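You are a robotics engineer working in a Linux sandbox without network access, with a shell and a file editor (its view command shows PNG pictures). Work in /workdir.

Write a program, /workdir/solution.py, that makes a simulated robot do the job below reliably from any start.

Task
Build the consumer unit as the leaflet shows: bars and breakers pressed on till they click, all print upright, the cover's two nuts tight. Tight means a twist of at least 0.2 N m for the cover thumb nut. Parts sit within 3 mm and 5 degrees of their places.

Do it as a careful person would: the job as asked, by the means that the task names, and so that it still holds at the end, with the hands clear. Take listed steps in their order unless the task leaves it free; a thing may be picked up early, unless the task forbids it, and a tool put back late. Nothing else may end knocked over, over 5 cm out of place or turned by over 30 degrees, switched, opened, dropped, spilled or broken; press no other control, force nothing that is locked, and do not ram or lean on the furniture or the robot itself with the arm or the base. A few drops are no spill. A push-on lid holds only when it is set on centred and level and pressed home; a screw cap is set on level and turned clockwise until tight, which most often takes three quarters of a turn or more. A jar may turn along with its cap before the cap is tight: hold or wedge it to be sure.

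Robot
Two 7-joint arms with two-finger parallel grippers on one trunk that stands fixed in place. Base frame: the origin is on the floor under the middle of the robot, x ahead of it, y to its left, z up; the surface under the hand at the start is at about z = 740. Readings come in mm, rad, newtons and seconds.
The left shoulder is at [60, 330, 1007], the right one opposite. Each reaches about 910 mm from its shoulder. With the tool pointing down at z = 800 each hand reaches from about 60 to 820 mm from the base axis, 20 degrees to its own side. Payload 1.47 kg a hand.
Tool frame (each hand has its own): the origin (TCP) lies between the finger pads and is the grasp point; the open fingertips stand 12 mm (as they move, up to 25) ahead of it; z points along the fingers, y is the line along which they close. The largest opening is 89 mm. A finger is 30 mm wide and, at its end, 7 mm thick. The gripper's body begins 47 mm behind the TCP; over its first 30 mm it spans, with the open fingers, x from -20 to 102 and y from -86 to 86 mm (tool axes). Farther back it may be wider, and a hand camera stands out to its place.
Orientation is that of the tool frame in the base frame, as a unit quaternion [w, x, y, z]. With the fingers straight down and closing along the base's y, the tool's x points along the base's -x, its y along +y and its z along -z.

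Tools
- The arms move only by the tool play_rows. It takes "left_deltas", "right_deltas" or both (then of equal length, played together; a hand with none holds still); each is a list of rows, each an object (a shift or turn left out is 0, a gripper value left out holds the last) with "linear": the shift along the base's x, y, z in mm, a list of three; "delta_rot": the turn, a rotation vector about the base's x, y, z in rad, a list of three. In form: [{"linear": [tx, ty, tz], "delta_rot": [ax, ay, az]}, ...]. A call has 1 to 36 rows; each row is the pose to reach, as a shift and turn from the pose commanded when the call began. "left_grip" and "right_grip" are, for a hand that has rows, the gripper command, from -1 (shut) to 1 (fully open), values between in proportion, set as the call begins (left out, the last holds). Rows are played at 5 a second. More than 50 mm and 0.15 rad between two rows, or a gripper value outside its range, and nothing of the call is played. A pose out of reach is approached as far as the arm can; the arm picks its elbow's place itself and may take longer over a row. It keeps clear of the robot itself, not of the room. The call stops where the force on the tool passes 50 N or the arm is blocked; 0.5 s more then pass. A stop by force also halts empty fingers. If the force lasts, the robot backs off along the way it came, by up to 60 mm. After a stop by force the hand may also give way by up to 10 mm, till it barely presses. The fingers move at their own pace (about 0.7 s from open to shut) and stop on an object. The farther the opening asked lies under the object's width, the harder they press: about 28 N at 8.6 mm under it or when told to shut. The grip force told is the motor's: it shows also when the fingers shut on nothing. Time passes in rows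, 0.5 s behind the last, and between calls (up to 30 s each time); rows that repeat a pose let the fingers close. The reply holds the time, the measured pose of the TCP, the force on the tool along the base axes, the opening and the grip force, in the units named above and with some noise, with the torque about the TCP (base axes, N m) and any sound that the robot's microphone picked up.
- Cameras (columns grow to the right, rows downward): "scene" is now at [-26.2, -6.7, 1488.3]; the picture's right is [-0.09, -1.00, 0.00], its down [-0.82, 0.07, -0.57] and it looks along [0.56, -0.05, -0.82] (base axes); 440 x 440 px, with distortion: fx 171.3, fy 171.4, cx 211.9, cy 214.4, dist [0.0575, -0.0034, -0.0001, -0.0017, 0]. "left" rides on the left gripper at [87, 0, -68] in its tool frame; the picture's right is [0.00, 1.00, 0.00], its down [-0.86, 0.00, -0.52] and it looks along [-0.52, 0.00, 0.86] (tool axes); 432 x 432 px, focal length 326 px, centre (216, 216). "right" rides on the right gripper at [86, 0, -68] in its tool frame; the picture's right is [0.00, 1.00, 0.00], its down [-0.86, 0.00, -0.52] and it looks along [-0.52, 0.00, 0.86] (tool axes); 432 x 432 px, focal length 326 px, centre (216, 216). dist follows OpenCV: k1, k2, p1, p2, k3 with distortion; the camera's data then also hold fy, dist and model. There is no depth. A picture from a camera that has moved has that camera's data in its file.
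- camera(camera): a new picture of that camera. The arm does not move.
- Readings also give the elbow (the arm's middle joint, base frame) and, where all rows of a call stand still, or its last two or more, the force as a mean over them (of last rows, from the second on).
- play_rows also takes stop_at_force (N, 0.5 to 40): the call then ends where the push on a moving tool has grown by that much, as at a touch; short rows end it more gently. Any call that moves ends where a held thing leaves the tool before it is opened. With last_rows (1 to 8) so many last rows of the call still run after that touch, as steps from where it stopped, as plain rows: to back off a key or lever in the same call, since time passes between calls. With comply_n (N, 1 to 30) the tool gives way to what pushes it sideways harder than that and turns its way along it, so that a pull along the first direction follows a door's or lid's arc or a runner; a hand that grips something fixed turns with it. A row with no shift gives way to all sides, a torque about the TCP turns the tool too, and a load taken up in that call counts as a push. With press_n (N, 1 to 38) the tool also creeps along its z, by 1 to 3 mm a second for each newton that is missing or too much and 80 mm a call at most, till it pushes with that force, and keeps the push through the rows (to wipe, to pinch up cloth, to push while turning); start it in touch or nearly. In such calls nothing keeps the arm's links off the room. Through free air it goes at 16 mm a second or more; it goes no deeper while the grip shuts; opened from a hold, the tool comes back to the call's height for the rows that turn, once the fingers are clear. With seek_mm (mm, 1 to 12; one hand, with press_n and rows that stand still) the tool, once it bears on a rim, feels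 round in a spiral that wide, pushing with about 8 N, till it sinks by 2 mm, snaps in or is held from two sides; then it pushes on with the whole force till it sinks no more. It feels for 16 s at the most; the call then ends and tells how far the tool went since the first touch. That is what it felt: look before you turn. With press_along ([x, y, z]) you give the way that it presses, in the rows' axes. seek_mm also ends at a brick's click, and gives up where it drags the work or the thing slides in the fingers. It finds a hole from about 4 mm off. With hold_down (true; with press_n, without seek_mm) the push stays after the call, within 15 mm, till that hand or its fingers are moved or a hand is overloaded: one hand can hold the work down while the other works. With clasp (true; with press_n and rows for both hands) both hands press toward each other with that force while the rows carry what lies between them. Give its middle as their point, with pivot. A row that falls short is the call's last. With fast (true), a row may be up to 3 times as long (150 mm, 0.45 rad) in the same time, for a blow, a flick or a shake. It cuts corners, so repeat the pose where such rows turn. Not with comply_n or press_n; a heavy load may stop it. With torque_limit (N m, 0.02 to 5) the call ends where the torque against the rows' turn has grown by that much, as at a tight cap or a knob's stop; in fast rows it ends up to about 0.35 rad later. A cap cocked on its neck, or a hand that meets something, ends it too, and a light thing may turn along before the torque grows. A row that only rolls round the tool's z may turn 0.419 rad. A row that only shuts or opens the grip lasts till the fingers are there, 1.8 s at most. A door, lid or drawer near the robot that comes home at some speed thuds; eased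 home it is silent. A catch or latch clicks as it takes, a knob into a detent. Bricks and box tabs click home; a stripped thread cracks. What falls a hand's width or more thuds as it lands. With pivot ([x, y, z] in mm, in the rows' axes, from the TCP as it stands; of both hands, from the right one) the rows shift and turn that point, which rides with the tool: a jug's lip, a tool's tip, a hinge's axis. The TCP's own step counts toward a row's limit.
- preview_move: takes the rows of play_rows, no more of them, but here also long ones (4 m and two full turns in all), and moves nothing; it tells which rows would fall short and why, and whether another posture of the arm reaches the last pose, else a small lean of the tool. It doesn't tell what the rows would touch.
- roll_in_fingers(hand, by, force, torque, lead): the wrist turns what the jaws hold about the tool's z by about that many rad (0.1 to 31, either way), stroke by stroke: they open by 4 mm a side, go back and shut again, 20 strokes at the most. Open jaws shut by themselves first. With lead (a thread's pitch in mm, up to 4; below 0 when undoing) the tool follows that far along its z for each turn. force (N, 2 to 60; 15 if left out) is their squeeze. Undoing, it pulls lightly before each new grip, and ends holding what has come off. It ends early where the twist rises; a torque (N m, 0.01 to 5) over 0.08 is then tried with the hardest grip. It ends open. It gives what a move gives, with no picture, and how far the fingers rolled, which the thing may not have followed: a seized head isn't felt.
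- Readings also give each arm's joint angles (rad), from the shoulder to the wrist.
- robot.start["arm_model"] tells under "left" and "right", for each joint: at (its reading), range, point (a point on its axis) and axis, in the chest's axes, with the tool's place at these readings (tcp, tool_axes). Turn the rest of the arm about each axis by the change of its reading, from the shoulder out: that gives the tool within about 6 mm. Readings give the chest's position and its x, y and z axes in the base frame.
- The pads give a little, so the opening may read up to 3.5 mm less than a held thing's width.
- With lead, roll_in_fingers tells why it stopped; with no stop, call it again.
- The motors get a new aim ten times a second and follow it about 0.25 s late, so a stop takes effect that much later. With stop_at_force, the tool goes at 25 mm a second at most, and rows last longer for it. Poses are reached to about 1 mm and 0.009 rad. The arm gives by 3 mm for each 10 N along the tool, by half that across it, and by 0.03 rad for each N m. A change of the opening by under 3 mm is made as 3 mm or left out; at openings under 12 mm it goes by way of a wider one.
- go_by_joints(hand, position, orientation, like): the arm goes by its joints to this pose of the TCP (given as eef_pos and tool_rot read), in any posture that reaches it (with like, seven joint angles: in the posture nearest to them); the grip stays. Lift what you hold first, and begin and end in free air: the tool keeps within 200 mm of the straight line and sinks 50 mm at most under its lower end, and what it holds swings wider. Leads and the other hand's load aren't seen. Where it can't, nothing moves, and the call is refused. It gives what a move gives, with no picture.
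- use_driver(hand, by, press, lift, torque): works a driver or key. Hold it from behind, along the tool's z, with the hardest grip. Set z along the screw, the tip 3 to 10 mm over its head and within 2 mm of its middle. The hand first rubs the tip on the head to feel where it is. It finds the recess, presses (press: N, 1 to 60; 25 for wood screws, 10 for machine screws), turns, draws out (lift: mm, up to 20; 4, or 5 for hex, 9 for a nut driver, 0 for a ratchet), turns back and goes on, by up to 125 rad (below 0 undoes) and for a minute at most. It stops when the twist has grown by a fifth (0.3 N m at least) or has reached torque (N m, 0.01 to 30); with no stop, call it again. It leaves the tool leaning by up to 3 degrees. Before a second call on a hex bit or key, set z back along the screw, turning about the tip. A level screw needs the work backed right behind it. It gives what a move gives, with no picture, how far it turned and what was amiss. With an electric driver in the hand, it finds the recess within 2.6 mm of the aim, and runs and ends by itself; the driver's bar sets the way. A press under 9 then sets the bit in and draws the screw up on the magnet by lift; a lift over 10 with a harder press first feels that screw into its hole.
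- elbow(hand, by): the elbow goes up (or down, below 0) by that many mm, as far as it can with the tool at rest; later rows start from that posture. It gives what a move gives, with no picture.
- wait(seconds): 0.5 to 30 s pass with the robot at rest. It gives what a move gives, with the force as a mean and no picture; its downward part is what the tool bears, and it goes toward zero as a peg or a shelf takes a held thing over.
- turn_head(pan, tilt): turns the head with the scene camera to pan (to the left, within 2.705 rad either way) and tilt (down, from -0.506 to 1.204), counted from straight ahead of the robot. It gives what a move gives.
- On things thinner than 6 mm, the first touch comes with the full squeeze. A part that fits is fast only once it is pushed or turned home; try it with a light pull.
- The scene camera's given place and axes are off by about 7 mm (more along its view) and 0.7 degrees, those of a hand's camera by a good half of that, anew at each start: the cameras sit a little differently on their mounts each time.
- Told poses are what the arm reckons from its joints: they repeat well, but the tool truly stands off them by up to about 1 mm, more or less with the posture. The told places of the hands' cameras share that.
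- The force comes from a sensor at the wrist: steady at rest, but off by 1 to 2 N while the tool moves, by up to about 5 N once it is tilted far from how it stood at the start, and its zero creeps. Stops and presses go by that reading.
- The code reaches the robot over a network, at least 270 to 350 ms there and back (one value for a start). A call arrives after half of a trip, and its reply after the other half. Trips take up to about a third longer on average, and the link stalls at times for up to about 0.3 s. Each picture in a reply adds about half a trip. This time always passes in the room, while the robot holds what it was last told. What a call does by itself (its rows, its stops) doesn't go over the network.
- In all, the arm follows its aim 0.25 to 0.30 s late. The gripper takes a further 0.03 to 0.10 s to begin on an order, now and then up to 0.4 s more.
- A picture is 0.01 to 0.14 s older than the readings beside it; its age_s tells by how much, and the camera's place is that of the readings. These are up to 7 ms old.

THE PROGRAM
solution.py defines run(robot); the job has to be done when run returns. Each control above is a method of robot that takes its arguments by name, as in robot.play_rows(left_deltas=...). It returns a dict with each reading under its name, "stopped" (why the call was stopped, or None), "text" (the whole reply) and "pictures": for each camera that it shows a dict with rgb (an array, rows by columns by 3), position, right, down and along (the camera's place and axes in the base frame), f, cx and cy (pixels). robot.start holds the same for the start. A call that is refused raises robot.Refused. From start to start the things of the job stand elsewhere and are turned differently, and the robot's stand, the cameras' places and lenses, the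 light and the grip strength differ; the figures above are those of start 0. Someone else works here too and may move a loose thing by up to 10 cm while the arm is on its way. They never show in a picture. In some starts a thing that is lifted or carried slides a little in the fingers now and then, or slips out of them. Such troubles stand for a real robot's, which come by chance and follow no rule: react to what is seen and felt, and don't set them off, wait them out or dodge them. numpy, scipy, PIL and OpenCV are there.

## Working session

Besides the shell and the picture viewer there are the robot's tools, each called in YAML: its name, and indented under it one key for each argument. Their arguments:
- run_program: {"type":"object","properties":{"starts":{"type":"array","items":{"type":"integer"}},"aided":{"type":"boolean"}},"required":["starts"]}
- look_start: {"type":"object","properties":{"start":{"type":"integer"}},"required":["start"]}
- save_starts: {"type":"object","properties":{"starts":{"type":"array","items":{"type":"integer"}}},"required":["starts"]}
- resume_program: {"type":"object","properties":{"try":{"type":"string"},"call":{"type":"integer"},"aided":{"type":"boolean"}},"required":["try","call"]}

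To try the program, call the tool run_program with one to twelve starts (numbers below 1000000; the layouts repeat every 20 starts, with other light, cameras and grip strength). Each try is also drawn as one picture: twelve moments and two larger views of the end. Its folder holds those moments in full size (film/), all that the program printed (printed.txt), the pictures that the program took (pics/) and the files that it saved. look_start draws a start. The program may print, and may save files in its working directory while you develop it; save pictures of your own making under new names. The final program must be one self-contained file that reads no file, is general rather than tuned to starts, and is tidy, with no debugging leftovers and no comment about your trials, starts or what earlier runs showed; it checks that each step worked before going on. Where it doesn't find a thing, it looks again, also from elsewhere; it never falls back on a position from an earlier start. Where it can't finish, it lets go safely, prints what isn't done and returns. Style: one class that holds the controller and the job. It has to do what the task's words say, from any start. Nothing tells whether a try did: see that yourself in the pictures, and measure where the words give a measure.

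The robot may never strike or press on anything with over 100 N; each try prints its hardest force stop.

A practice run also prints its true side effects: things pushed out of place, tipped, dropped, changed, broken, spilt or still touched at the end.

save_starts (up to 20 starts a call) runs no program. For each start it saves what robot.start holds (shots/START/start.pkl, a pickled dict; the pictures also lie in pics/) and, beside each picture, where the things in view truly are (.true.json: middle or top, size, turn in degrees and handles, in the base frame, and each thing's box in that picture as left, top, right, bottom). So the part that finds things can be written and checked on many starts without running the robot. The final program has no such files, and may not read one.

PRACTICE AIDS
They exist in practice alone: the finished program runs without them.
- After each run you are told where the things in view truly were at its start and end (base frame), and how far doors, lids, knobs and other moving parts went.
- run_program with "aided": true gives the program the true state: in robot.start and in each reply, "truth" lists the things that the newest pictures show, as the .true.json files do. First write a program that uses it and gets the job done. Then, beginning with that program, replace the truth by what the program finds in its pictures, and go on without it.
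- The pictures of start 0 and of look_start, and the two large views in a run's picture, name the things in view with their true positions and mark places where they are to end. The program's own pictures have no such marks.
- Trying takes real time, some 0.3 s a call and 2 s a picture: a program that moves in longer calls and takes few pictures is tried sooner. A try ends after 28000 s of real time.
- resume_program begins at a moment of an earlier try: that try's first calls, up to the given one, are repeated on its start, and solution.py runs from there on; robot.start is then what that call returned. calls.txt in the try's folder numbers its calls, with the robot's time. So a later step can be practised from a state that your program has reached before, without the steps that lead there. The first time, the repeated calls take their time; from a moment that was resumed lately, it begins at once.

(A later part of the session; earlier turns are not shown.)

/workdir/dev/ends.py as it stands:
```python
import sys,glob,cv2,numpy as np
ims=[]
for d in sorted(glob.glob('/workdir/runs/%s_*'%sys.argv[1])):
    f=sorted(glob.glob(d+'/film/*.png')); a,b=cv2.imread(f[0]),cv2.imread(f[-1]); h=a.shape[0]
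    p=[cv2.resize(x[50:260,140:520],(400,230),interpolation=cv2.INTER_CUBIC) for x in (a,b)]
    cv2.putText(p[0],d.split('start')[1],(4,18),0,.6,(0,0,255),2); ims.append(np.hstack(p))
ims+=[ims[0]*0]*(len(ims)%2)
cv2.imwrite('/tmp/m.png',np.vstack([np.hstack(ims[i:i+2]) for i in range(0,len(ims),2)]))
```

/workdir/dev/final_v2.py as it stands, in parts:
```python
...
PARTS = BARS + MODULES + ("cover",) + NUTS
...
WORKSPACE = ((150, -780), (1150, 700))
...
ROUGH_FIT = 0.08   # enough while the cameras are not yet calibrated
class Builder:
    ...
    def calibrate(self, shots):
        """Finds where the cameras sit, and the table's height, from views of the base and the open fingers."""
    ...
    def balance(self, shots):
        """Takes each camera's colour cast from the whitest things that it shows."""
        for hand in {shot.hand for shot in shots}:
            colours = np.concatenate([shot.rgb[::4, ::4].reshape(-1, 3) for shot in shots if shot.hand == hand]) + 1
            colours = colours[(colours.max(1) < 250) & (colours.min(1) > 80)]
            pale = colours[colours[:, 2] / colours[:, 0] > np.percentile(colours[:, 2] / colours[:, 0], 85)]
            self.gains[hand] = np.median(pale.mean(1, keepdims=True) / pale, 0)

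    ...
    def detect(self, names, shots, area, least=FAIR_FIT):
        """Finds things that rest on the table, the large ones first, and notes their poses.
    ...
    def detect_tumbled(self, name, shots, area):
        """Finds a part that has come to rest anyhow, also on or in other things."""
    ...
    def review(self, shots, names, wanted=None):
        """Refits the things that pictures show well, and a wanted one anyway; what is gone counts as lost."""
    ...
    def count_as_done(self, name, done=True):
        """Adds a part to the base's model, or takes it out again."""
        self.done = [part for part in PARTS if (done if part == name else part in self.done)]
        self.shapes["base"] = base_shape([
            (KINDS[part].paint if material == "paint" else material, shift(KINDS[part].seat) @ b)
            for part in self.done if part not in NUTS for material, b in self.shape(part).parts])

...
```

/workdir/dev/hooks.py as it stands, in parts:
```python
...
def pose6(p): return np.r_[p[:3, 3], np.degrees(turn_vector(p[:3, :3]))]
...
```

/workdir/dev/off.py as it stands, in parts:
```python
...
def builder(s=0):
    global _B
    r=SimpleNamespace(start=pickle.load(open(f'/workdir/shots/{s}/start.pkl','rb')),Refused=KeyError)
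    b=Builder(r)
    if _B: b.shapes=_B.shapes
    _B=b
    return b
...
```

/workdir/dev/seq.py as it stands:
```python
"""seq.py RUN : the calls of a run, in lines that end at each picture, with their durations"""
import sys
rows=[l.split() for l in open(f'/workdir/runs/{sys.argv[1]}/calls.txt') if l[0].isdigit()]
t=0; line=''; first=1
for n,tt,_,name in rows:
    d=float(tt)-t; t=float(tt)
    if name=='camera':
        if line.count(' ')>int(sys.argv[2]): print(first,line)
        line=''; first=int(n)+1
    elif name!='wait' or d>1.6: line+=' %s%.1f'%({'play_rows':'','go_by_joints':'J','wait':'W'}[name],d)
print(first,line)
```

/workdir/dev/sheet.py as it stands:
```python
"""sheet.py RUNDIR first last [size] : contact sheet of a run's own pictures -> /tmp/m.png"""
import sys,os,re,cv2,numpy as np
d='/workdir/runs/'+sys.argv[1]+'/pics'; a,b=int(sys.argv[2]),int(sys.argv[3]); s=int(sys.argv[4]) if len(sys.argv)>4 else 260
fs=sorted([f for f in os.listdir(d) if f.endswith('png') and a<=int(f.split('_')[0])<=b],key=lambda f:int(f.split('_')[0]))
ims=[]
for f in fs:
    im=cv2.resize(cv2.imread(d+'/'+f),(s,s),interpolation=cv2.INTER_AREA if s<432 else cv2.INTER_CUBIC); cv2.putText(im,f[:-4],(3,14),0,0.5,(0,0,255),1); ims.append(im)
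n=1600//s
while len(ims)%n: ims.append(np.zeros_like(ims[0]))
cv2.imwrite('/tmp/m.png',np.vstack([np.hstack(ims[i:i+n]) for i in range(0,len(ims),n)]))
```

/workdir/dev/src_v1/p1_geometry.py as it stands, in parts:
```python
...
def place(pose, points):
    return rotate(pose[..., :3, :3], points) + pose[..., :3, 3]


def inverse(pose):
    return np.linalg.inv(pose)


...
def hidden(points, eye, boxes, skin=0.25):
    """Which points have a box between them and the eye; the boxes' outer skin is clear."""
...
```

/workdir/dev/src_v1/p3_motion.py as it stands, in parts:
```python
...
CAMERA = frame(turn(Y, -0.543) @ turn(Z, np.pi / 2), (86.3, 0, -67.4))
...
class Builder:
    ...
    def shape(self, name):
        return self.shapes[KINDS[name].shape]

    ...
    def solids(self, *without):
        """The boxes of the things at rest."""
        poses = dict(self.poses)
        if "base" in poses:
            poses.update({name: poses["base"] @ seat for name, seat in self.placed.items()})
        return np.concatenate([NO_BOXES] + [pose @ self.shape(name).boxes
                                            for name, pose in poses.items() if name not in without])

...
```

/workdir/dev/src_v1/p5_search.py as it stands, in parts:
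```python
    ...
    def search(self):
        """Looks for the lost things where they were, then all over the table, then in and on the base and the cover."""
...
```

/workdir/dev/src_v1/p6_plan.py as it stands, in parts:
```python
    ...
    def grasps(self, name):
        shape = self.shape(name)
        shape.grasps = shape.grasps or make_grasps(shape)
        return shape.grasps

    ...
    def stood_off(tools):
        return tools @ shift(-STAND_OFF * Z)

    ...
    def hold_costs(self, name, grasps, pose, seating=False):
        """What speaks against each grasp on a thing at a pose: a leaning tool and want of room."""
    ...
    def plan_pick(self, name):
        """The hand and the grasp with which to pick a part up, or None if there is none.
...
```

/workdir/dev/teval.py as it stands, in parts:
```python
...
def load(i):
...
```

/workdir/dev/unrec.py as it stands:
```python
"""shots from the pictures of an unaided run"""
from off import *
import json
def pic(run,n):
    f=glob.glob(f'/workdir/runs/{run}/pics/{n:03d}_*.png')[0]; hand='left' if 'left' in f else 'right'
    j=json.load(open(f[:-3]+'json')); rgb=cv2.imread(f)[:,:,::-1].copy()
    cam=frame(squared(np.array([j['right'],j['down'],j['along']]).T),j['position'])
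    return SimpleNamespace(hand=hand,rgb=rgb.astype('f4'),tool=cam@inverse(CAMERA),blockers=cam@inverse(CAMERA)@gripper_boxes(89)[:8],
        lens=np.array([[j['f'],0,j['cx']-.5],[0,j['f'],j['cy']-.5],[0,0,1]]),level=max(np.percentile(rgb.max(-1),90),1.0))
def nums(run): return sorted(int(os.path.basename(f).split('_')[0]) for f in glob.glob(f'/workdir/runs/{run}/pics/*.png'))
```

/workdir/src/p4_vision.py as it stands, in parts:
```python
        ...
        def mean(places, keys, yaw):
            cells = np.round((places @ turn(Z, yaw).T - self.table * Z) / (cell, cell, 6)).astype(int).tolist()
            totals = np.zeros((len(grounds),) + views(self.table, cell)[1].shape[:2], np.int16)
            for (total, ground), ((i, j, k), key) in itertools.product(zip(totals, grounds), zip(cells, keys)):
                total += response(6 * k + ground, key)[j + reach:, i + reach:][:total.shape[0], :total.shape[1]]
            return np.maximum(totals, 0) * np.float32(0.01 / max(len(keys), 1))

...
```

```bash
cd /workdir && python dev/ends.py 042 && python dev/seq.py 042_start216 7 | cut -c1-260
```

```text
95  2.0 1.3 1.4 1.3 1.3 2.0 2.2 2.1 1.3 2.1 J1.4 1.3
109  1.8 2.1 2.7 2.1 2.4 2.7 2.5 2.5 2.8 2.7 2.7 2.0 1.5
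491  2.2 1.4 1.4 2.1 2.1 2.2 1.6 2.2 J1.4 1.5
503  1.8 2.1 1.6 2.6 2.1 2.5 2.5 2.5 2.6 2.6 2.9 2.8 2.0 1.5
556  1.6 1.3 1.3 1.3 1.4 2.1 2.1 2.1 1.4 2.1 J1.3 1.5
570  1.8 2.1 2.8 2.3 2.3 2.6 2.5 2.5 2.5 2.5 1.9 1.5
621  2.4 1.3 1.3 1.3 1.4 2.7 2.1 2.2 2.3 1.6 2.1 J1.3 1.2
636  1.8 1.8 2.5 2.1 3.0 2.3 2.3 2.5 2.5 2.5 1.5 1.6
690  2.4 1.3 1.3 1.3 1.3 2.6 2.1 2.2 2.3 1.7 2.3 J2.6 J2.7 J2.0 2.3
707  2.2 1.7 2.5 2.1 2.3 2.5 2.3 2.4 2.3 2.8 2.7 2.8 1.5 1.5
762  2.1 1.4 1.4 1.4 1.3 1.6 2.1 8.1 2.1 2.2 1.3 2.1 J1.4 1.1
778  1.9 1.7 1.3 2.4 2.4 2.3 2.3 2.5 2.5 2.5 2.1 2.5 2.5 3.1 3.1 3.1 1.5 1.6
837  2.1 1.3 2.8 2.1 2.2 1.3 2.1 J1.5 1.2
848  1.8 1.8 2.6 2.1 2.5 2.7 2.3 2.4 2.4 1.6 1.6
900  1.5 1.3 1.3 1.4 1.2 1.4 2.1 2.1 1.3 2.1 J1.4 1.1
914  1.8 1.7 2.7 2.3 2.3 2.3 2.3 2.6 2.6 2.8 2.7 2.7 1.5 1.5
948  1.5 1.3 2.0 2.1 2.2 1.3 2.2 J1.5 1.6
959  1.8 1.8 1.3 1.4 2.5 2.3 2.3 2.6 2.3 2.4 2.5 2.6 2.5 1.5 1.5
1013  2.2 1.3 1.4 1.3 1.4 2.8 2.1 2.1 2.2 2.1 J1.4 1.1
1027  1.9 1.7 2.8 2.3 2.3 2.5 2.6 2.4 1.7 1.6 1.5
1096  2.2 1.3 1.4 1.3 1.4 3.3 2.2 2.1 1.3 1.6
1126  1.6 1.3 1.4 1.3 1.3 2.1 2.1 2.2 1.7 1.6 J2.0 1.1
1168  1.5 3.2 1.9 3.7 2.5 3.8 2.5 4.0 3.1 3.8 3.0 3.7 2.5 3.7 2.5 3.8 3.0 3.8 2.5 3.8 3.0 3.7 3.0 3.7 3.0 3.7 3.0 3.7 2.7 3.7 2.5 3.8 2.5 3.7 2.8 3.6 3.2 3.8 2.9 4.1 3.0 3.7 2.9 3.7 2.6 3.9 3.0 3.7 2.9 4.0 2.9 3.7 3.0 3.8 3.0 3.7 3.0 3.9 2.5 2.4 2.1 2.2 2.2 2.
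1267  1.6 1.4 1.4 1.4 2.2 2.1 2.1 1.3 1.6 J2.3 J5.4 1.7
1281  1.4 2.9 2.0 3.8 3.0 3.8 2.5 3.8 2.7 3.9 2.6 3.7 2.6 3.8 2.5 3.7 2.7 3.9 2.5 3.7 2.5 3.7 2.6 3.7 2.6 3.7 2.6 3.8 2.6 3.7 2.5 3.8 2.5 3.8 2.8 4.0 2.8 3.7 2.6 3.8 2.5 3.7 2.8 3.6 2.5 3.9 2.5 3.7 3.2 3.7 2.5 3.8 2.5 3.7 2.7 3.7 2.5 3.3 2.3 2.3 2.1 2.2 2.2 2.
```

View /tmp/m.png

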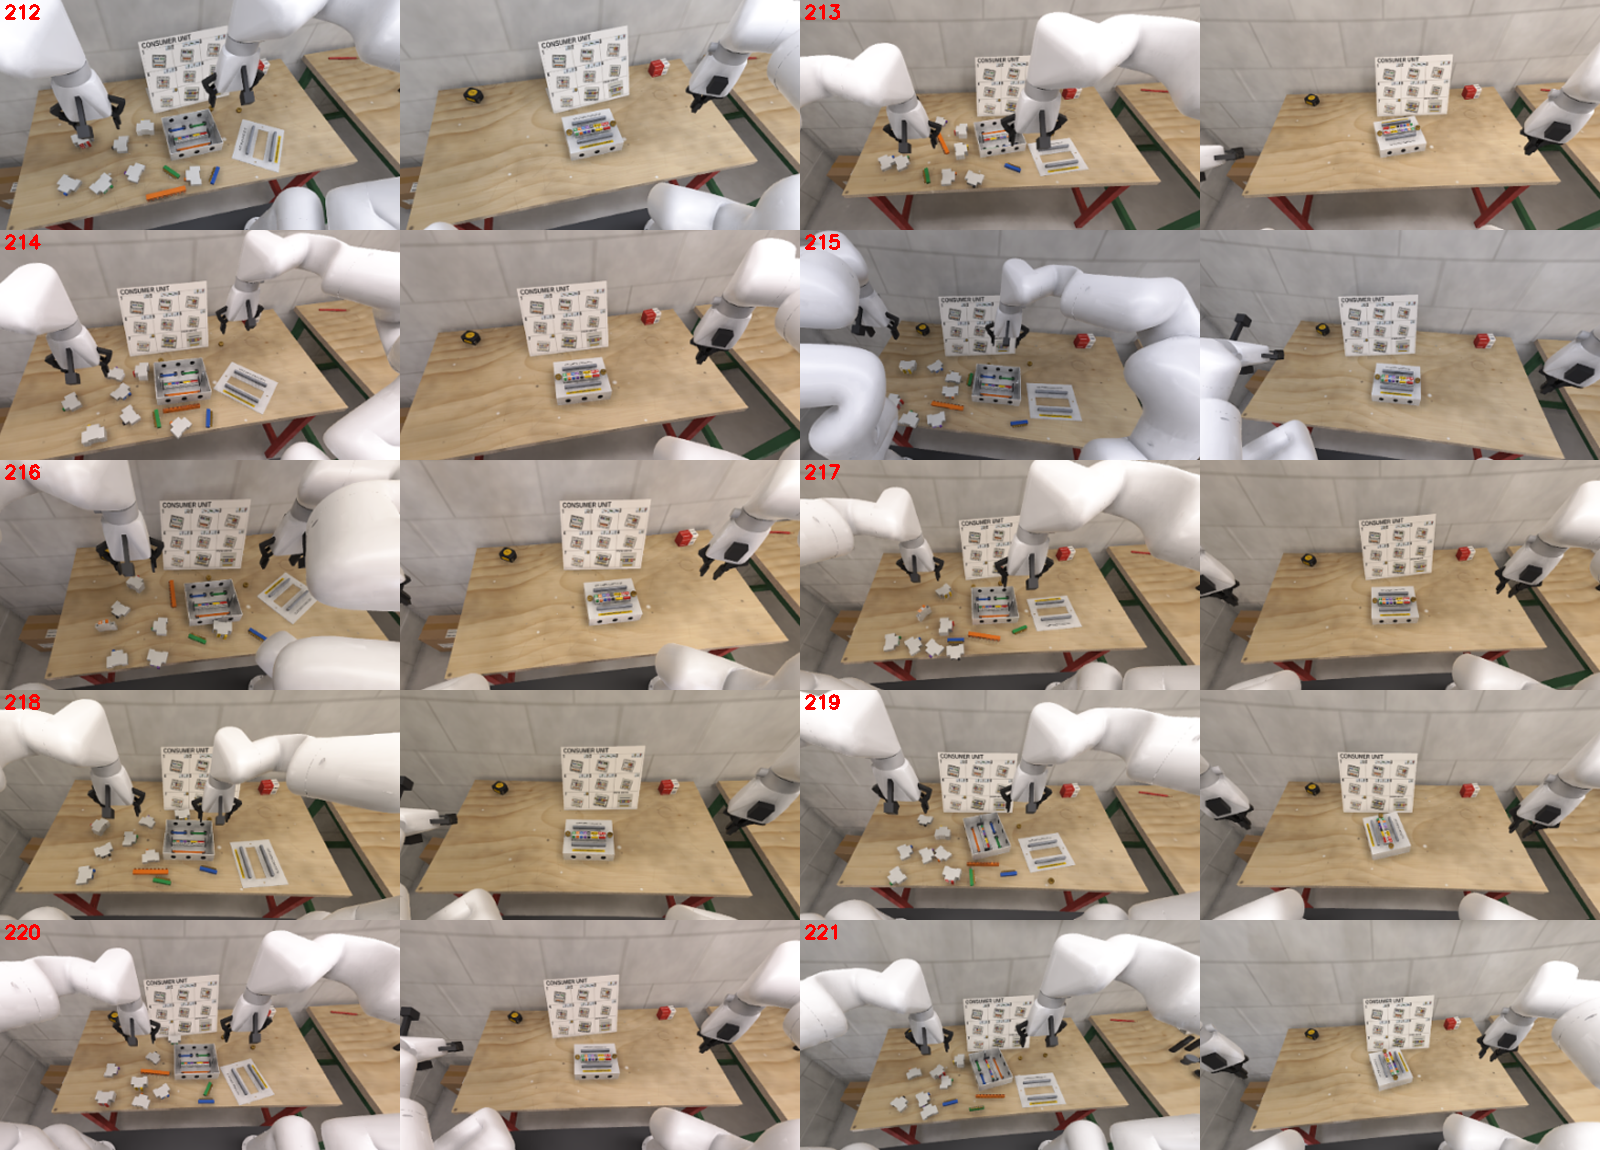

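```bash
cd /workdir && python dev/seq.py 042_start216 0 | awk '$1>118 && $1<500' | cut -c1-120 | tr '\n' '|'; ls runs/042_start216/pics | grep png | sort -n | sed 's/.png//; s/_//; s/ight//; s/eft//' | head -125 | tr '\n' ' '; python dev/sheet.py 042_start216 128 300 228
```

```text
124  2.7 J2.4|128  1.4 4.1 1.8|133  4.9|136  2.5 J3.7 J1.3|141  J2.2|144  1.5 3.7 1.6|149  1.6 1.5|153  J2.6 J2.5 J2.5 1.7 J1.8|160  J5.8|163  J3.8 J3.7|167  17.8 J2.1|171  1.7 5.2 1.6 2.3 1.7 J2.1|179  J5.7|182  J3.8 J3.7|186  17.7 J2.1|190  1.8 5.4 6.4 1.3 1.9 J2.0|198  J5.7|201  J3.9 J3.6|205  20.6 J3.8|209  1.3 J1.9|213  J4.6|216  J6.7|219  20.7 J2.0|223  1.7 5.3 2.5 2.4 1.7 J2.2|231  J5.7|234  J3.8 J3.7|238  20.2 J3.9|242  1.3 J2.5|246  J5.2|249  J6.7|252  19.4 J2.2|256  J2.6|259  J3.2|262  J2.6|265  1.3 J4.8|269  J2.6|272  J3.2|275  J2.7|278  3.1 J2.6|282  1.7 5.3 3.4 2.3 1.7 J1.9|290  J3.9|293  J2.7|296  20.9 J3.5|300  1.8 5.2 3.4 2.4 1.7 J1.9|308  J4.1|311  J2.6|314  20.0 J3.5|318  1.3 J2.6|322  J4.1|325  J2.8|328  20.1 J3.5|332  1.7 5.1 2.3 2.3 1.7 J1.7|340  J4.8|343  J2.6|346  21.4 J3.6|350  1.8 5.4 3.1 2.3 1.7 J1.7|358  J4.1|361  J2.6|364  20.0 J3.5|368  1.3 J2.0|372  J4.0|375  J2.6|378  18.5 J3.5|382  1.3 J2.6|386  J3.9|389  J3.4|392  18.5 J3.6 J3.7|397  J2.9|400  J2.2|403  J3.5|406  1.3 J2.1|410  J3.4|413  J2.4|416  J3.1|419  4.0 J3.3|423  1.7 5.5 2.6 1.0 1.7 J2.7|431  J4.0|434  J2.7|437  17.5 J3.4|441  1.3 J1.9|445  J4.1|448  J3.4|451  17.4 J3.5 J2.5 J2.7|457  1.6 3.8 2.0|462  4.9|465  2.9 J4.0 J3.3|470  J3.0 J2.2|474  1.6 3.7 1.4|479  1.5 1.5|483  J4.0 J3.4|487  2.2 4.1|491  2.2 1.4 1.4 2.1 2.1 2.2 1.6 2.2 J1.4 1.5|000l 000r 000scene 005l 009l 012l 016l 021r 025r 028r 032r 036r 040r 046r 051r 056l 061l 066l 073l 081r 087r 091r 095r 099l 105l 109l 115l 119l 135l 152l 157l 162l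 166l 171l 175r 180r 184r 192r 196r 200r 205r 214r 217r 221r 227r 236r 239r 243r 248r 252r 255r 259r 263r 272r 275r 280r 285r 289r 292r 295r 300l 303l 306l 309l 313r 316r 320r 323r 327r 335r 339r 342r 346r 355r 358r 361r 366r 370r 373r 376r 381r 389r 392r 395r 400r 408r 411r 414r 419r 423r 426r 429r 433r 438r 441r 444r 449l 452l 455l 459l 463r 466r 469r 472r 476r 484r 488r 491r 495r 499r 502r 505r 512l 517l 520l 525l 529r 534r 538r 543r 547r 559r 576r 580r 585r 
```

View /tmp/m.png

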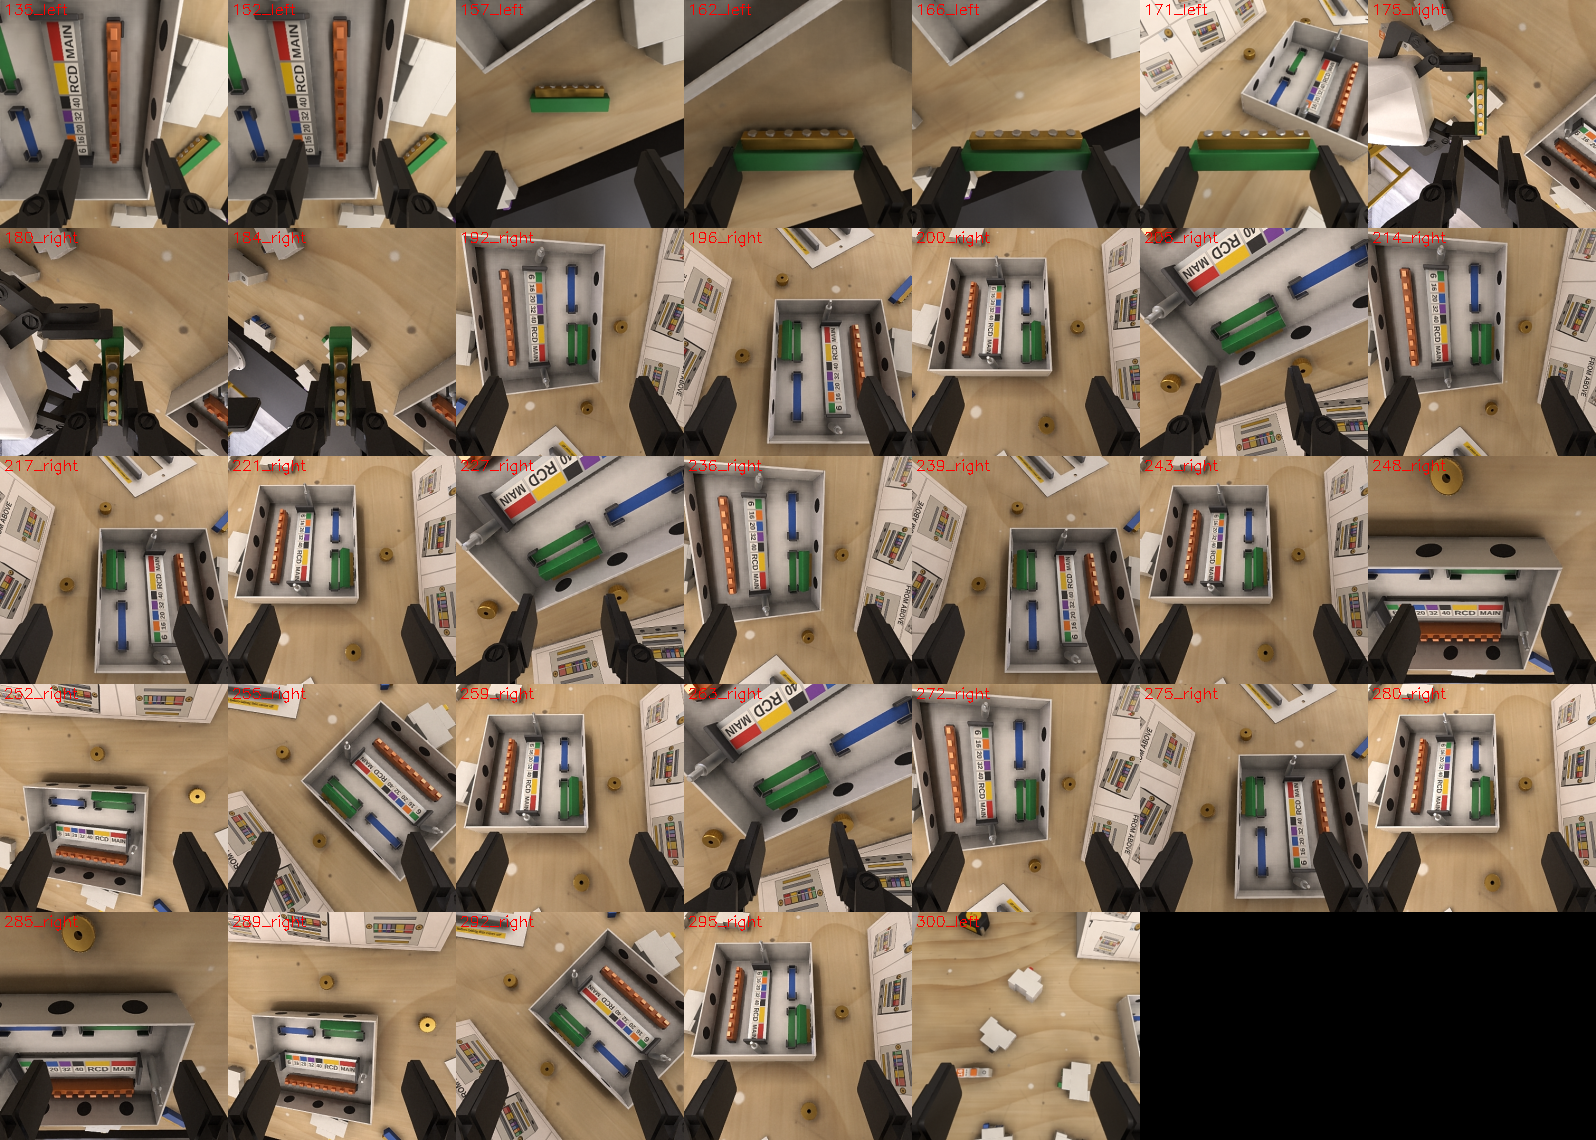

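```bash
cd /workdir && cat > solution.py <<'EOF'
def run(robot):
    print([l[:260] for l in robot.start["text"].split("\n") if not l.startswith(("left", "chest", "head", "right_j", "right j", "right_el", "truth"))])
EOF
python dev/sheet.py 042_start216 313 547 200
```

```text
(no output)
```

resume_program:
  try: "042_start216"
  call: 355
  aided: true

```text
start 216: the program ran to its end; ended at 864 s after 0 calls; force stops 5, the hardest at 71 N; side effects: none; picture: runs/043_start216/film.png
truly, at the start (base frame, mm): consumer unit base middle [465.0, -200.0, 776.0], turned -90.0 degrees; consumer unit cover middle [470.0, -591.0, 750.0], turned 124.0 degrees; neutral terminal bar middle [285.0, -371.0, 747.0], turned -134.0 degrees; earth terminal bar middle [302.0, -111.0, 747.0], turned 60.0 degrees; insulated busbar middle [551.0, -21.0, 746.0], turned 180.0 degrees; main switch module middle [623.0, 152.0, 758.0], turned -37.0 degrees; earth leakage module middle [321.0, -222.0, 758.0], turned 85.0 degrees; hob breaker module middle [477.0, 236.0, 749.0], turned 143.0 degrees; oven breaker module middle [228.0, 69.0, 749.0], turned 146.0 degrees; socket breaker module middle [255.0, 229.0, 749.0], turned 5.0 degrees; fridge breaker module middle [392.0, 280.0, 775.0], turned 1.0 degrees; light breaker module middle [375.0, 52.0, 749.0], turned 82.0 degrees; cover thumb nut middle [627.0, -220.0, 748.0], turned 159.0 degrees; cover thumb nut middle [557.0, -400.0, 748.0], turned -54.0 degrees
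truly, at the end (base frame, mm): consumer unit base middle [468.0, -198.0, 776.0], turned -90.0 degrees; consumer unit cover middle [470.0, -591.0, 750.0], turned 124.0 degrees; neutral terminal bar middle [285.0, -371.0, 747.0], turned -134.0 degrees; earth terminal bar middle [552.0, -244.0, 752.0], turned 90.0 degrees; insulated busbar middle [413.0, -198.0, 757.0], turned 91.0 degrees; main switch module middle [623.0, 152.0, 758.0], turned -37.0 degrees; earth leakage module middle [321.0, -222.0, 758.0], turned 85.0 degrees; hob breaker module middle [477.0, 236.0, 749.0], turned 143.0 degrees; oven breaker module middle [228.0, 69.0, 749.0], turned 146.0 degrees; socket breaker module middle [255.0, 229.0, 749.0], turned 5.0 degrees; fridge breaker module middle [392.0, 280.0, 775.0], turned 1.0 degrees; light breaker module middle [375.0, 52.0, 749.0], turned 82.0 degrees; cover thumb nut middle [627.0, -220.0, 748.0], turned 159.0 degrees; cover thumb nut middle [557.0, -400.0, 748.0], turned -54.0 degrees; leaflet middle [789.0, -207.0, 873.0], turned -95.0 degrees
['time_s: 864.1', 'right_eef_pos: [524.2, -242.9, 979.3]', 'right_tool_rot: [0.001, 0.975, 0.002, 0.222]', 'right_force: [-0.7, 0.8, 0.6]', 'right_wrist_torque: [-0.1, -0.05, -0.05]', 'right_width: 88.8', 'right_grip_force: 0.1', 'stops so far: 5, the hardest at 71 N']
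```

View /tmp/m.png

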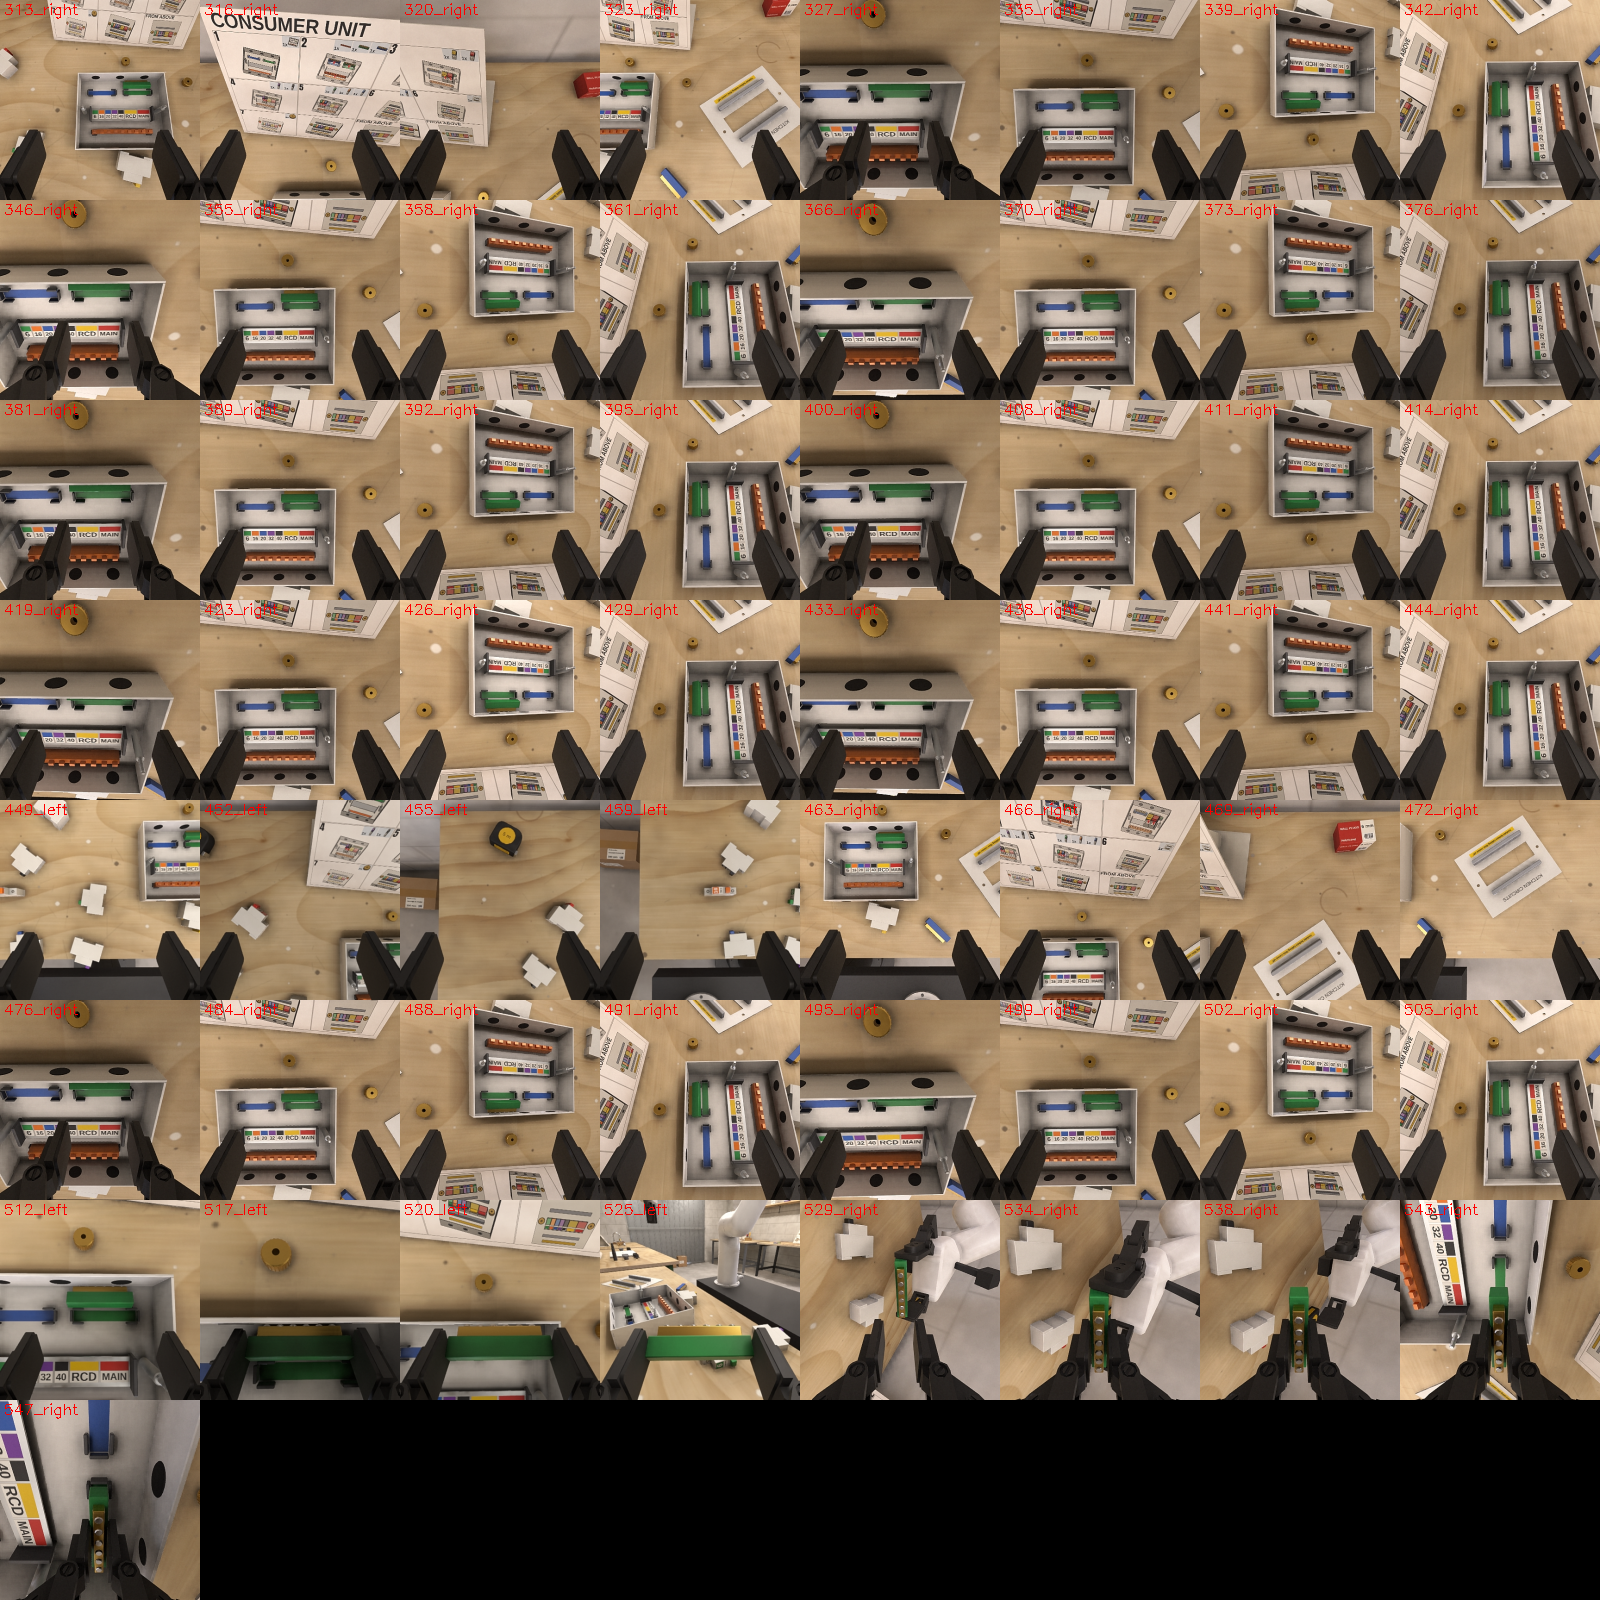

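```bash
cd /workdir && cat > solution.py <<'EOF'
import numpy as np
def nudge(robot, way, step, hold=0, **o):
    way = np.asarray(way, float); count = int(np.clip(np.ceil(np.linalg.norm(way) / step), 1, 36 - hold))
    rows = [{"linear": (s * way).tolist()} for s in np.clip(np.arange(1, count + hold + 1) / count, 0, 1)]
    return robot.play_rows(right_deltas=rows, **o)
def show(tag, r):
    print(tag, r["right_eef_pos"], r["right_force"], (r["stopped"] or "")[:110], [l for l in r["text"].split("\n") if l.startswith("stops")])
def run(robot):
    r = robot.start; show("start", r); print(r["right_tool_rot"]); p0 = np.array(r["right_eef_pos"])
    for way in ((0, 35, 0), (0, -35, 0), (-15, 0, 0), (15, 0, 0), (-25, 25, 0), (0, 65, 0)):
        r = nudge(robot, way, 0.7, 5, press_n=13, press_along=[0, 0, -1], stop_at_force=24); show(way, r)
        r = nudge(robot, (0, 0, 92), 15); show("  lift", r)
        for _ in range(2):
            r = nudge(robot, p0 + (0, 0, 80) - r["right_eef_pos"], 15, 1)
        r = nudge(robot, (0, 0, -85), 4, stop_at_force=3)
EOF
```

```text
(no output)
```

resume_program:
  try: "042_start216"
  call: 424
  aided: true

```text
start 216: the program ran to its end; ended at 1120 s after 30 calls; force stops 7, the hardest at 88 N; side effects: none; picture: runs/044_start216/film.png
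truly, at the start (base frame, mm): consumer unit base middle [465.0, -200.0, 776.0], turned -90.0 degrees; consumer unit cover middle [470.0, -591.0, 750.0], turned 124.0 degrees; neutral terminal bar middle [285.0, -371.0, 747.0], turned -134.0 degrees; earth terminal bar middle [302.0, -111.0, 747.0], turned 60.0 degrees; insulated busbar middle [551.0, -21.0, 746.0], turned 180.0 degrees; main switch module middle [623.0, 152.0, 758.0], turned -37.0 degrees; earth leakage module middle [321.0, -222.0, 758.0], turned 85.0 degrees; hob breaker module middle [477.0, 236.0, 749.0], turned 143.0 degrees; oven breaker module middle [228.0, 69.0, 749.0], turned 146.0 degrees; socket breaker module middle [255.0, 229.0, 749.0], turned 5.0 degrees; fridge breaker module middle [392.0, 280.0, 775.0], turned 1.0 degrees; light breaker module middle [375.0, 52.0, 749.0], turned 82.0 degrees; cover thumb nut middle [627.0, -220.0, 748.0], turned 159.0 degrees; cover thumb nut middle [557.0, -400.0, 748.0], turned -54.0 degrees
truly, at the end (base frame, mm): consumer unit base middle [469.0, -197.0, 776.0], turned -89.0 degrees; consumer unit cover middle [470.0, -591.0, 750.0], turned 124.0 degrees; neutral terminal bar middle [285.0, -371.0, 747.0], turned -134.0 degrees; earth terminal bar middle [552.0, -243.0, 750.0], turned 91.0 degrees; insulated busbar middle [413.0, -198.0, 757.0], turned 91.0 degrees; main switch module middle [623.0, 152.0, 758.0], turned -37.0 degrees; earth leakage module middle [321.0, -222.0, 758.0], turned 85.0 degrees; hob breaker module middle [477.0, 236.0, 749.0], turned 143.0 degrees; oven breaker module middle [228.0, 69.0, 749.0], turned 146.0 degrees; socket breaker module middle [255.0, 229.0, 749.0], turned 5.0 degrees; fridge breaker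 module middle [392.0, 280.0, 775.0], turned 1.0 degrees; light breaker module middle [375.0, 52.0, 749.0], turned 82.0 degrees; cover thumb nut middle [627.0, -220.0, 748.0], turned 159.0 degrees; cover thumb nut middle [557.0, -400.0, 748.0], turned -54.0 degrees; leaflet middle [789.0, -207.0, 873.0], turned -95.0 degrees
start [540.6, -243.9, 788.1] [-0.7, 0.7, 1.9] stopped in row 21 (right hand): the force on the tool changed by as much as was asked; the commanded pose now  ['stops so far: 5, the hardest at 71 N']
[-0.001, 1.0, -0.003, -0.001]
(0, 35, 0) [543.6, -225.6, 789.6] [-0.6, 0.3, 1.0] stopped in row 19 (right hand): the force on the tool passed its limit at 76 N (the readings are from after th ['stops so far: 6, the hardest at 76 N']
  lift [543.7, -226.0, 880.6] [-0.8, 0.6, 0.7]  ['stops so far: 6, the hardest at 76 N']
(0, -35, 0) [542.7, -257.1, 788.0] [-0.3, 0.5, 1.0] stopped in row 18 (right hand): the force on the tool passed its limit at 50 N (the readings are from after th ['stops so far: 7, the hardest at 76 N']
  lift [544.0, -256.0, 880.4] [-0.5, 0.7, 0.9]  ['stops so far: 7, the hardest at 76 N']
(-15, 0, 0) [533.1, -242.9, 787.6] [5.0, -0.3, 13.0]  ['stops so far: 7, the hardest at 76 N']
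  lift [525.3, -243.8, 870.1] [-0.3, 0.9, 0.6]  ['stops so far: 7, the hardest at 76 N']
(15, 0, 0) [543.4, -243.7, 791.9] [1.2, 1.1, 4.2] stopped in row 2 (right hand): the force on the tool passed its limit at 62 N (the readings are from after the ['stops so far: 8, the hardest at 76 N']
  lift [540.2, -244.4, 880.4] [-0.6, 0.6, 0.8]  ['stops so far: 8, the hardest at 76 N']
(-25, 25, 0) [541.6, -243.0, 789.1] [2.0, 0.0, 0.7] stopped in row 3 (right hand): the force on the tool passed its limit at 62 N (the readings are from after the ['stops so far: 9, the hardest at 76 N']
  lift [542.1, -242.9, 788.7] [-0.1, 1.1, 0.9] stopped in row 1 (right hand): the force on the tool passed its limit at 50 N (the readings are from after the ['stops so far: 10, the hardest at 76 N']
(0, 65, 0) [544.9, -231.2, 788.1] [-1.4, 1.8, 6.2] stopped in row 9 (right hand): the force on the tool passed its limit at 88 N (the readings are from after the ['stops so far: 12, the hardest at 88 N']
  lift [546.3, -235.2, 880.3] [-0.7, 0.8, 0.6]  ['stops so far: 12, the hardest at 88 N']
```

```bash
cd /workdir && cat > solution.py <<'EOF'
import numpy as np, re
def nudge(robot, way, step, hold=0, **o):
    way = np.asarray(way, float); count = int(np.clip(np.ceil(np.linalg.norm(way) / step), 1, 36 - hold))
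    rows = [{"linear": (s * way).tolist()} for s in np.clip(np.arange(1, count + hold + 1) / count, 0, 1)]
    return robot.play_rows(right_deltas=rows, **o)
def tag(r):
    s = r["stopped"] or ""; m = re.search(r"row (\d+).*limit at (\d+)", s)
    return "F%s@%s" % (m.group(2), m.group(1)) if m else "touch" if s else "ok"
def run(robot):
    r = robot.start; p0 = np.array(r["right_eef_pos"])
    D = dict(press_along=[0, 0, -1])
    def a(way): return [nudge(robot, way, 0.7, 5, press_n=5, stop_at_force=14, **D)]
    def b(way): return [nudge(robot, way, 0.7, 5, press_n=13, stop_at_force=24, comply_n=3, **D)]
    def c(way):
        r = nudge(robot, (0, 0, -3), 1, 1, stop_at_force=14)
        return [r] + ([] if r["stopped"] else [nudge(robot, way, 0.7, 1, stop_at_force=14)])
    def d(way):
        r = nudge(robot, (0, 0, 0), 1, 4, press_n=6, **D)
        return [r] + ([] if r["stopped"] else [nudge(robot, way, 0.7, 5, press_n=10, stop_at_force=14, **D)])
    for f in (a, b, c, d):
        out = []
        for way in ((0, 35, 0), (0, -35, 0), (-15, 0, 0), (15, 0, 0), (-25, 25, 0), (0, 65, 0)):
            z = r["right_eef_pos"]; rs = f(way); moved = np.linalg.norm(np.subtract(rs[-1]["right_eef_pos"], z)[:2])
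            rs.append(nudge(robot, (0, 0, 92), 15)); r = rs[-1]
            for _ in range(3):
                r = nudge(robot, p0 + (0, 0, 80) - r["right_eef_pos"], 15, 1)
            r = nudge(robot, (0, 0, -85), 4, stop_at_force=3); rs.append(r)
            out.append("/".join(map(tag, rs)) + " %.0f" % moved)
        print(f.__name__, " | ".join(out))
EOF
```

```text
(no output)
```

resume_program:
  try: "042_start216"
  call: 424
  aided: true

```text
start 216: the program ran to its end; ended at 1448 s after 156 calls; force stops 18, the hardest at 106 N; side effects: fb earth is still touched; picture: runs/045_start216/film.png
truly, at the start (base frame, mm): consumer unit base middle [465.0, -200.0, 776.0], turned -90.0 degrees; consumer unit cover middle [470.0, -591.0, 750.0], turned 124.0 degrees; neutral terminal bar middle [285.0, -371.0, 747.0], turned -134.0 degrees; earth terminal bar middle [302.0, -111.0, 747.0], turned 60.0 degrees; insulated busbar middle [551.0, -21.0, 746.0], turned 180.0 degrees; main switch module middle [623.0, 152.0, 758.0], turned -37.0 degrees; earth leakage module middle [321.0, -222.0, 758.0], turned 85.0 degrees; hob breaker module middle [477.0, 236.0, 749.0], turned 143.0 degrees; oven breaker module middle [228.0, 69.0, 749.0], turned 146.0 degrees; socket breaker module middle [255.0, 229.0, 749.0], turned 5.0 degrees; fridge breaker module middle [392.0, 280.0, 775.0], turned 1.0 degrees; light breaker module middle [375.0, 52.0, 749.0], turned 82.0 degrees; cover thumb nut middle [627.0, -220.0, 748.0], turned 159.0 degrees; cover thumb nut middle [557.0, -400.0, 748.0], turned -54.0 degrees
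truly, at the end (base frame, mm): consumer unit base middle [481.0, -195.0, 776.0], turned -87.0 degrees; consumer unit cover middle [470.0, -591.0, 750.0], turned 124.0 degrees; neutral terminal bar middle [285.0, -371.0, 747.0], turned -134.0 degrees; earth terminal bar middle [567.0, -234.0, 752.0], turned 93.0 degrees; insulated busbar middle [426.0, -198.0, 757.0], turned 94.0 degrees; main switch module middle [623.0, 152.0, 758.0], turned -37.0 degrees; earth leakage module middle [321.0, -222.0, 758.0], turned 85.0 degrees; hob breaker module middle [477.0, 236.0, 749.0], turned 143.0 degrees; oven breaker module middle [228.0, 69.0, 749.0], turned 146.0 degrees; socket breaker module middle [255.0, 229.0, 749.0], turned 5.0 degrees; fridge breaker module middle [392.0, 280.0, 775.0], turned 1.0 degrees; light breaker module middle [375.0, 52.0, 749.0], turned 82.0 degrees; cover thumb nut middle [627.0, -220.0, 748.0], turned 159.0 degrees; cover thumb nut middle [557.0, -400.0, 748.0], turned -54.0 degrees; leaflet middle [789.0, -207.0, 873.0], turned -95.0 degrees
a F57@7/ok/touch 6 | F50@29/ok/touch 32 | ok/ok/F50@22 13 | ok/ok/touch 17 | ok/ok/F50@22 34 | F50@10/ok/touch 19
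b F50@8/ok/F50@22 7 | touch/ok/touch 15 | F98@23/ok/touch 5 | F65@10/ok/touch 3 | F79@15/ok/F94@22 10 | F50@5/ok/touch 5
c ok/F50@6/ok/touch 2 | ok/ok/ok/touch 36 | ok/ok/ok/touch 14 | ok/F50@6/ok/touch 2 | ok/ok/ok/touch 35 | ok/F50@11/ok/touch 15
d ok/touch/ok/touch 7 | ok/F63@10/ok/touch 9 | ok/ok/ok/touch 13 | ok/F106@6/ok/touch 3 | ok/touch/ok/touch 19 | ok/F101@5/ok/touch 10
```

```bash
cd /workdir && cp dev/final_v2.py solution.py && grep -n "def hidden" -A22 src/p1_geometry.py && cat > /tmp/t.py <<'EOF'
import sys; sys.path.insert(0,'/workdir/dev')
from unrec import *
run='042_start216'; b=builder(16); ns=[n for n in nums(run) if n>0]
P=[pic(run,n) for n in ns[:16]]; b.balance(P[:8]); b.detect(['base','leaflet'],P[:8],WORKSPACE,ROUGH_FIT); b.calibrate(P); b.calibrated=True
b.count_as_done(PARTS[0]); name='earth bar'; print(PARTS[:3]); out=[]
for tr in ((192,196,200),(214,217,221),(236,239,243),(272,275,280),(335,339,342),(355,358,361),(408,411,414),(499,502,505)):
    S=[pic(run,n) for n in tr]; b.poses.pop(name,None); b.lost={name:None}; b.review(S,['base'])
    tg=np.array([552,-244.]); b.detect_tumbled(name,S,(tg-100,tg+100))
    out.append(dict(b.poses)); print(tr,pose6(inverse(b.poses['base'])@b.poses[name]),flush=True)
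pickle.dump((out,b.mount,b.table),open('/tmp/s216.pkl','wb'))
EOF
python /tmp/t.py
```

```text
171:def hidden(points, eye, boxes, skin=0.25):
172-    """Which points have a box between them and the eye; the boxes' outer skin is clear."""
173-    if not len(points):
174-        return np.zeros(0, bool)
175-    middle = points.mean(0)
176-    sight = eye - middle
177-    offsets = boxes[:, :3, 3] - middle
178-    nearest = np.clip(offsets @ sight / (sight @ sight), 0, 1)[:, None] * sight
179-    boxes = boxes[length(offsets - nearest) < length(extent(boxes)) + length(points - middle).max()]
180-    into = inverse(boxes).astype("f4")
181-    bound = np.maximum(1 - skin / np.linalg.norm(boxes[:, :3, :3], axis=1), 0.01)[..., None].astype("f4")
182-    start = into[:, :3, :3] @ points.T.astype("f4") + into[:, :3, 3:]
183-    way = place(into, eye).astype("f4")[..., None] - start
184-    way[way == 0] = 1e-9
185-    a, b = (-bound - start) / way, (bound - start) / way
186-    enter, leave = np.minimum(a, b).max(1), np.maximum(a, b).min(1)
187-    return ((leave > np.maximum(enter, 0)) & (enter < 1)).any(0)
188-
189-
('busbar', 'earth bar', 'neutral bar')
(192, 196, 200) [ 51.21  71.2   17.6   -0.24 150.45  98.34]
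(214, 217, 221) [  50.61   71.53   17.43 -115.52    0.29    0.84]
(236, 239, 243) [  49.38   71.14   16.31 -111.59   -0.66   -0.41]
(272, 275, 280) [ 48.89  71.05  16.97   0.02 148.84 100.58]
(335, 339, 342) [  47.8    70.91   16.38 -107.71   -0.77   -1.01]
(355, 358, 361) [  47.6    70.8    16.04   -1.   -146.88 -103.44]
(408, 411, 414) [  46.9    70.77   16.09 -110.35    0.8     0.82]
(499, 502, 505) [  45.52   71.3    16.84 -114.19   -1.11   -1.18]
```

```bash
cd /workdir && cat > /tmp/t2.py <<'EOF'
import sys; sys.path.insert(0,'/workdir/dev')
from unrec import *
out,mount,table=pickle.load(open('/tmp/s216.pkl','rb')); b=builder(16); b.mount=mount; b.table=table; b.count_as_done(PARTS[0]); name='earth bar'
for poses in out:
    b.poses=dict(poses); b.lost={}; g=b.grasps(name); pose=b.poses[name]; sh=b.shape(name)
    cost=b.hold_costs(name,g,pose); ok=np.flatnonzero(np.isfinite(cost))
    eyes=(b.stood_off(pose@g.tools[ok])@CAMERA)[:,:3,3]
    pts=place(pose,sh.edges[::len(sh.edges)//12]); hid=np.mean([hidden(eyes,p,b.solids(name)) for p in pts],0) if len(ok) else []
    cen=hidden(eyes,place(pose,sh.centre),b.solids(name))
    r=b.plan_pick(name)
    print(len(ok),'cost',cost[ok].round(1)[:8],'hid',np.round(hid,2)[:8],cen[:8].astype(int),r and (r[0],np.mean([hidden((b.stood_off(pose@r[1].tools)@CAMERA)[:,:3,3],p,b.solids(name)) for p in pts]).round(2)))
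EOF
python /tmp/t2.py
```

```text
2 cost [1.6 1.6] hid [0.   0.75] [0 0] ('right', np.float64(0.75))
0 cost [] hid [] [] None
2 cost [1.4 1.4] hid [0.92 0.  ] [1 0] ('right', np.float64(0.92))
2 cost [1.4 1.4] hid [0.   0.92] [0 1] ('right', np.float64(0.92))
4 cost [0.9 1.3 0.9 1.3] hid [0.75 0.83 0.08 0.08] [1 1 0 0] ('right', np.float64(0.75))
2 cost [1. 1.] hid [0.   0.92] [0 1] ('right', np.float64(0.92))
2 cost [1. 1.] hid [0.83 0.  ] [1 0] ('right', np.float64(0.83))
5 cost [1.3 1.3 2.1 1.3 1.3] hid [1.   0.75 0.   0.   0.  ] [1 1 0 0 0] ('right', np.float64(1.0))
```

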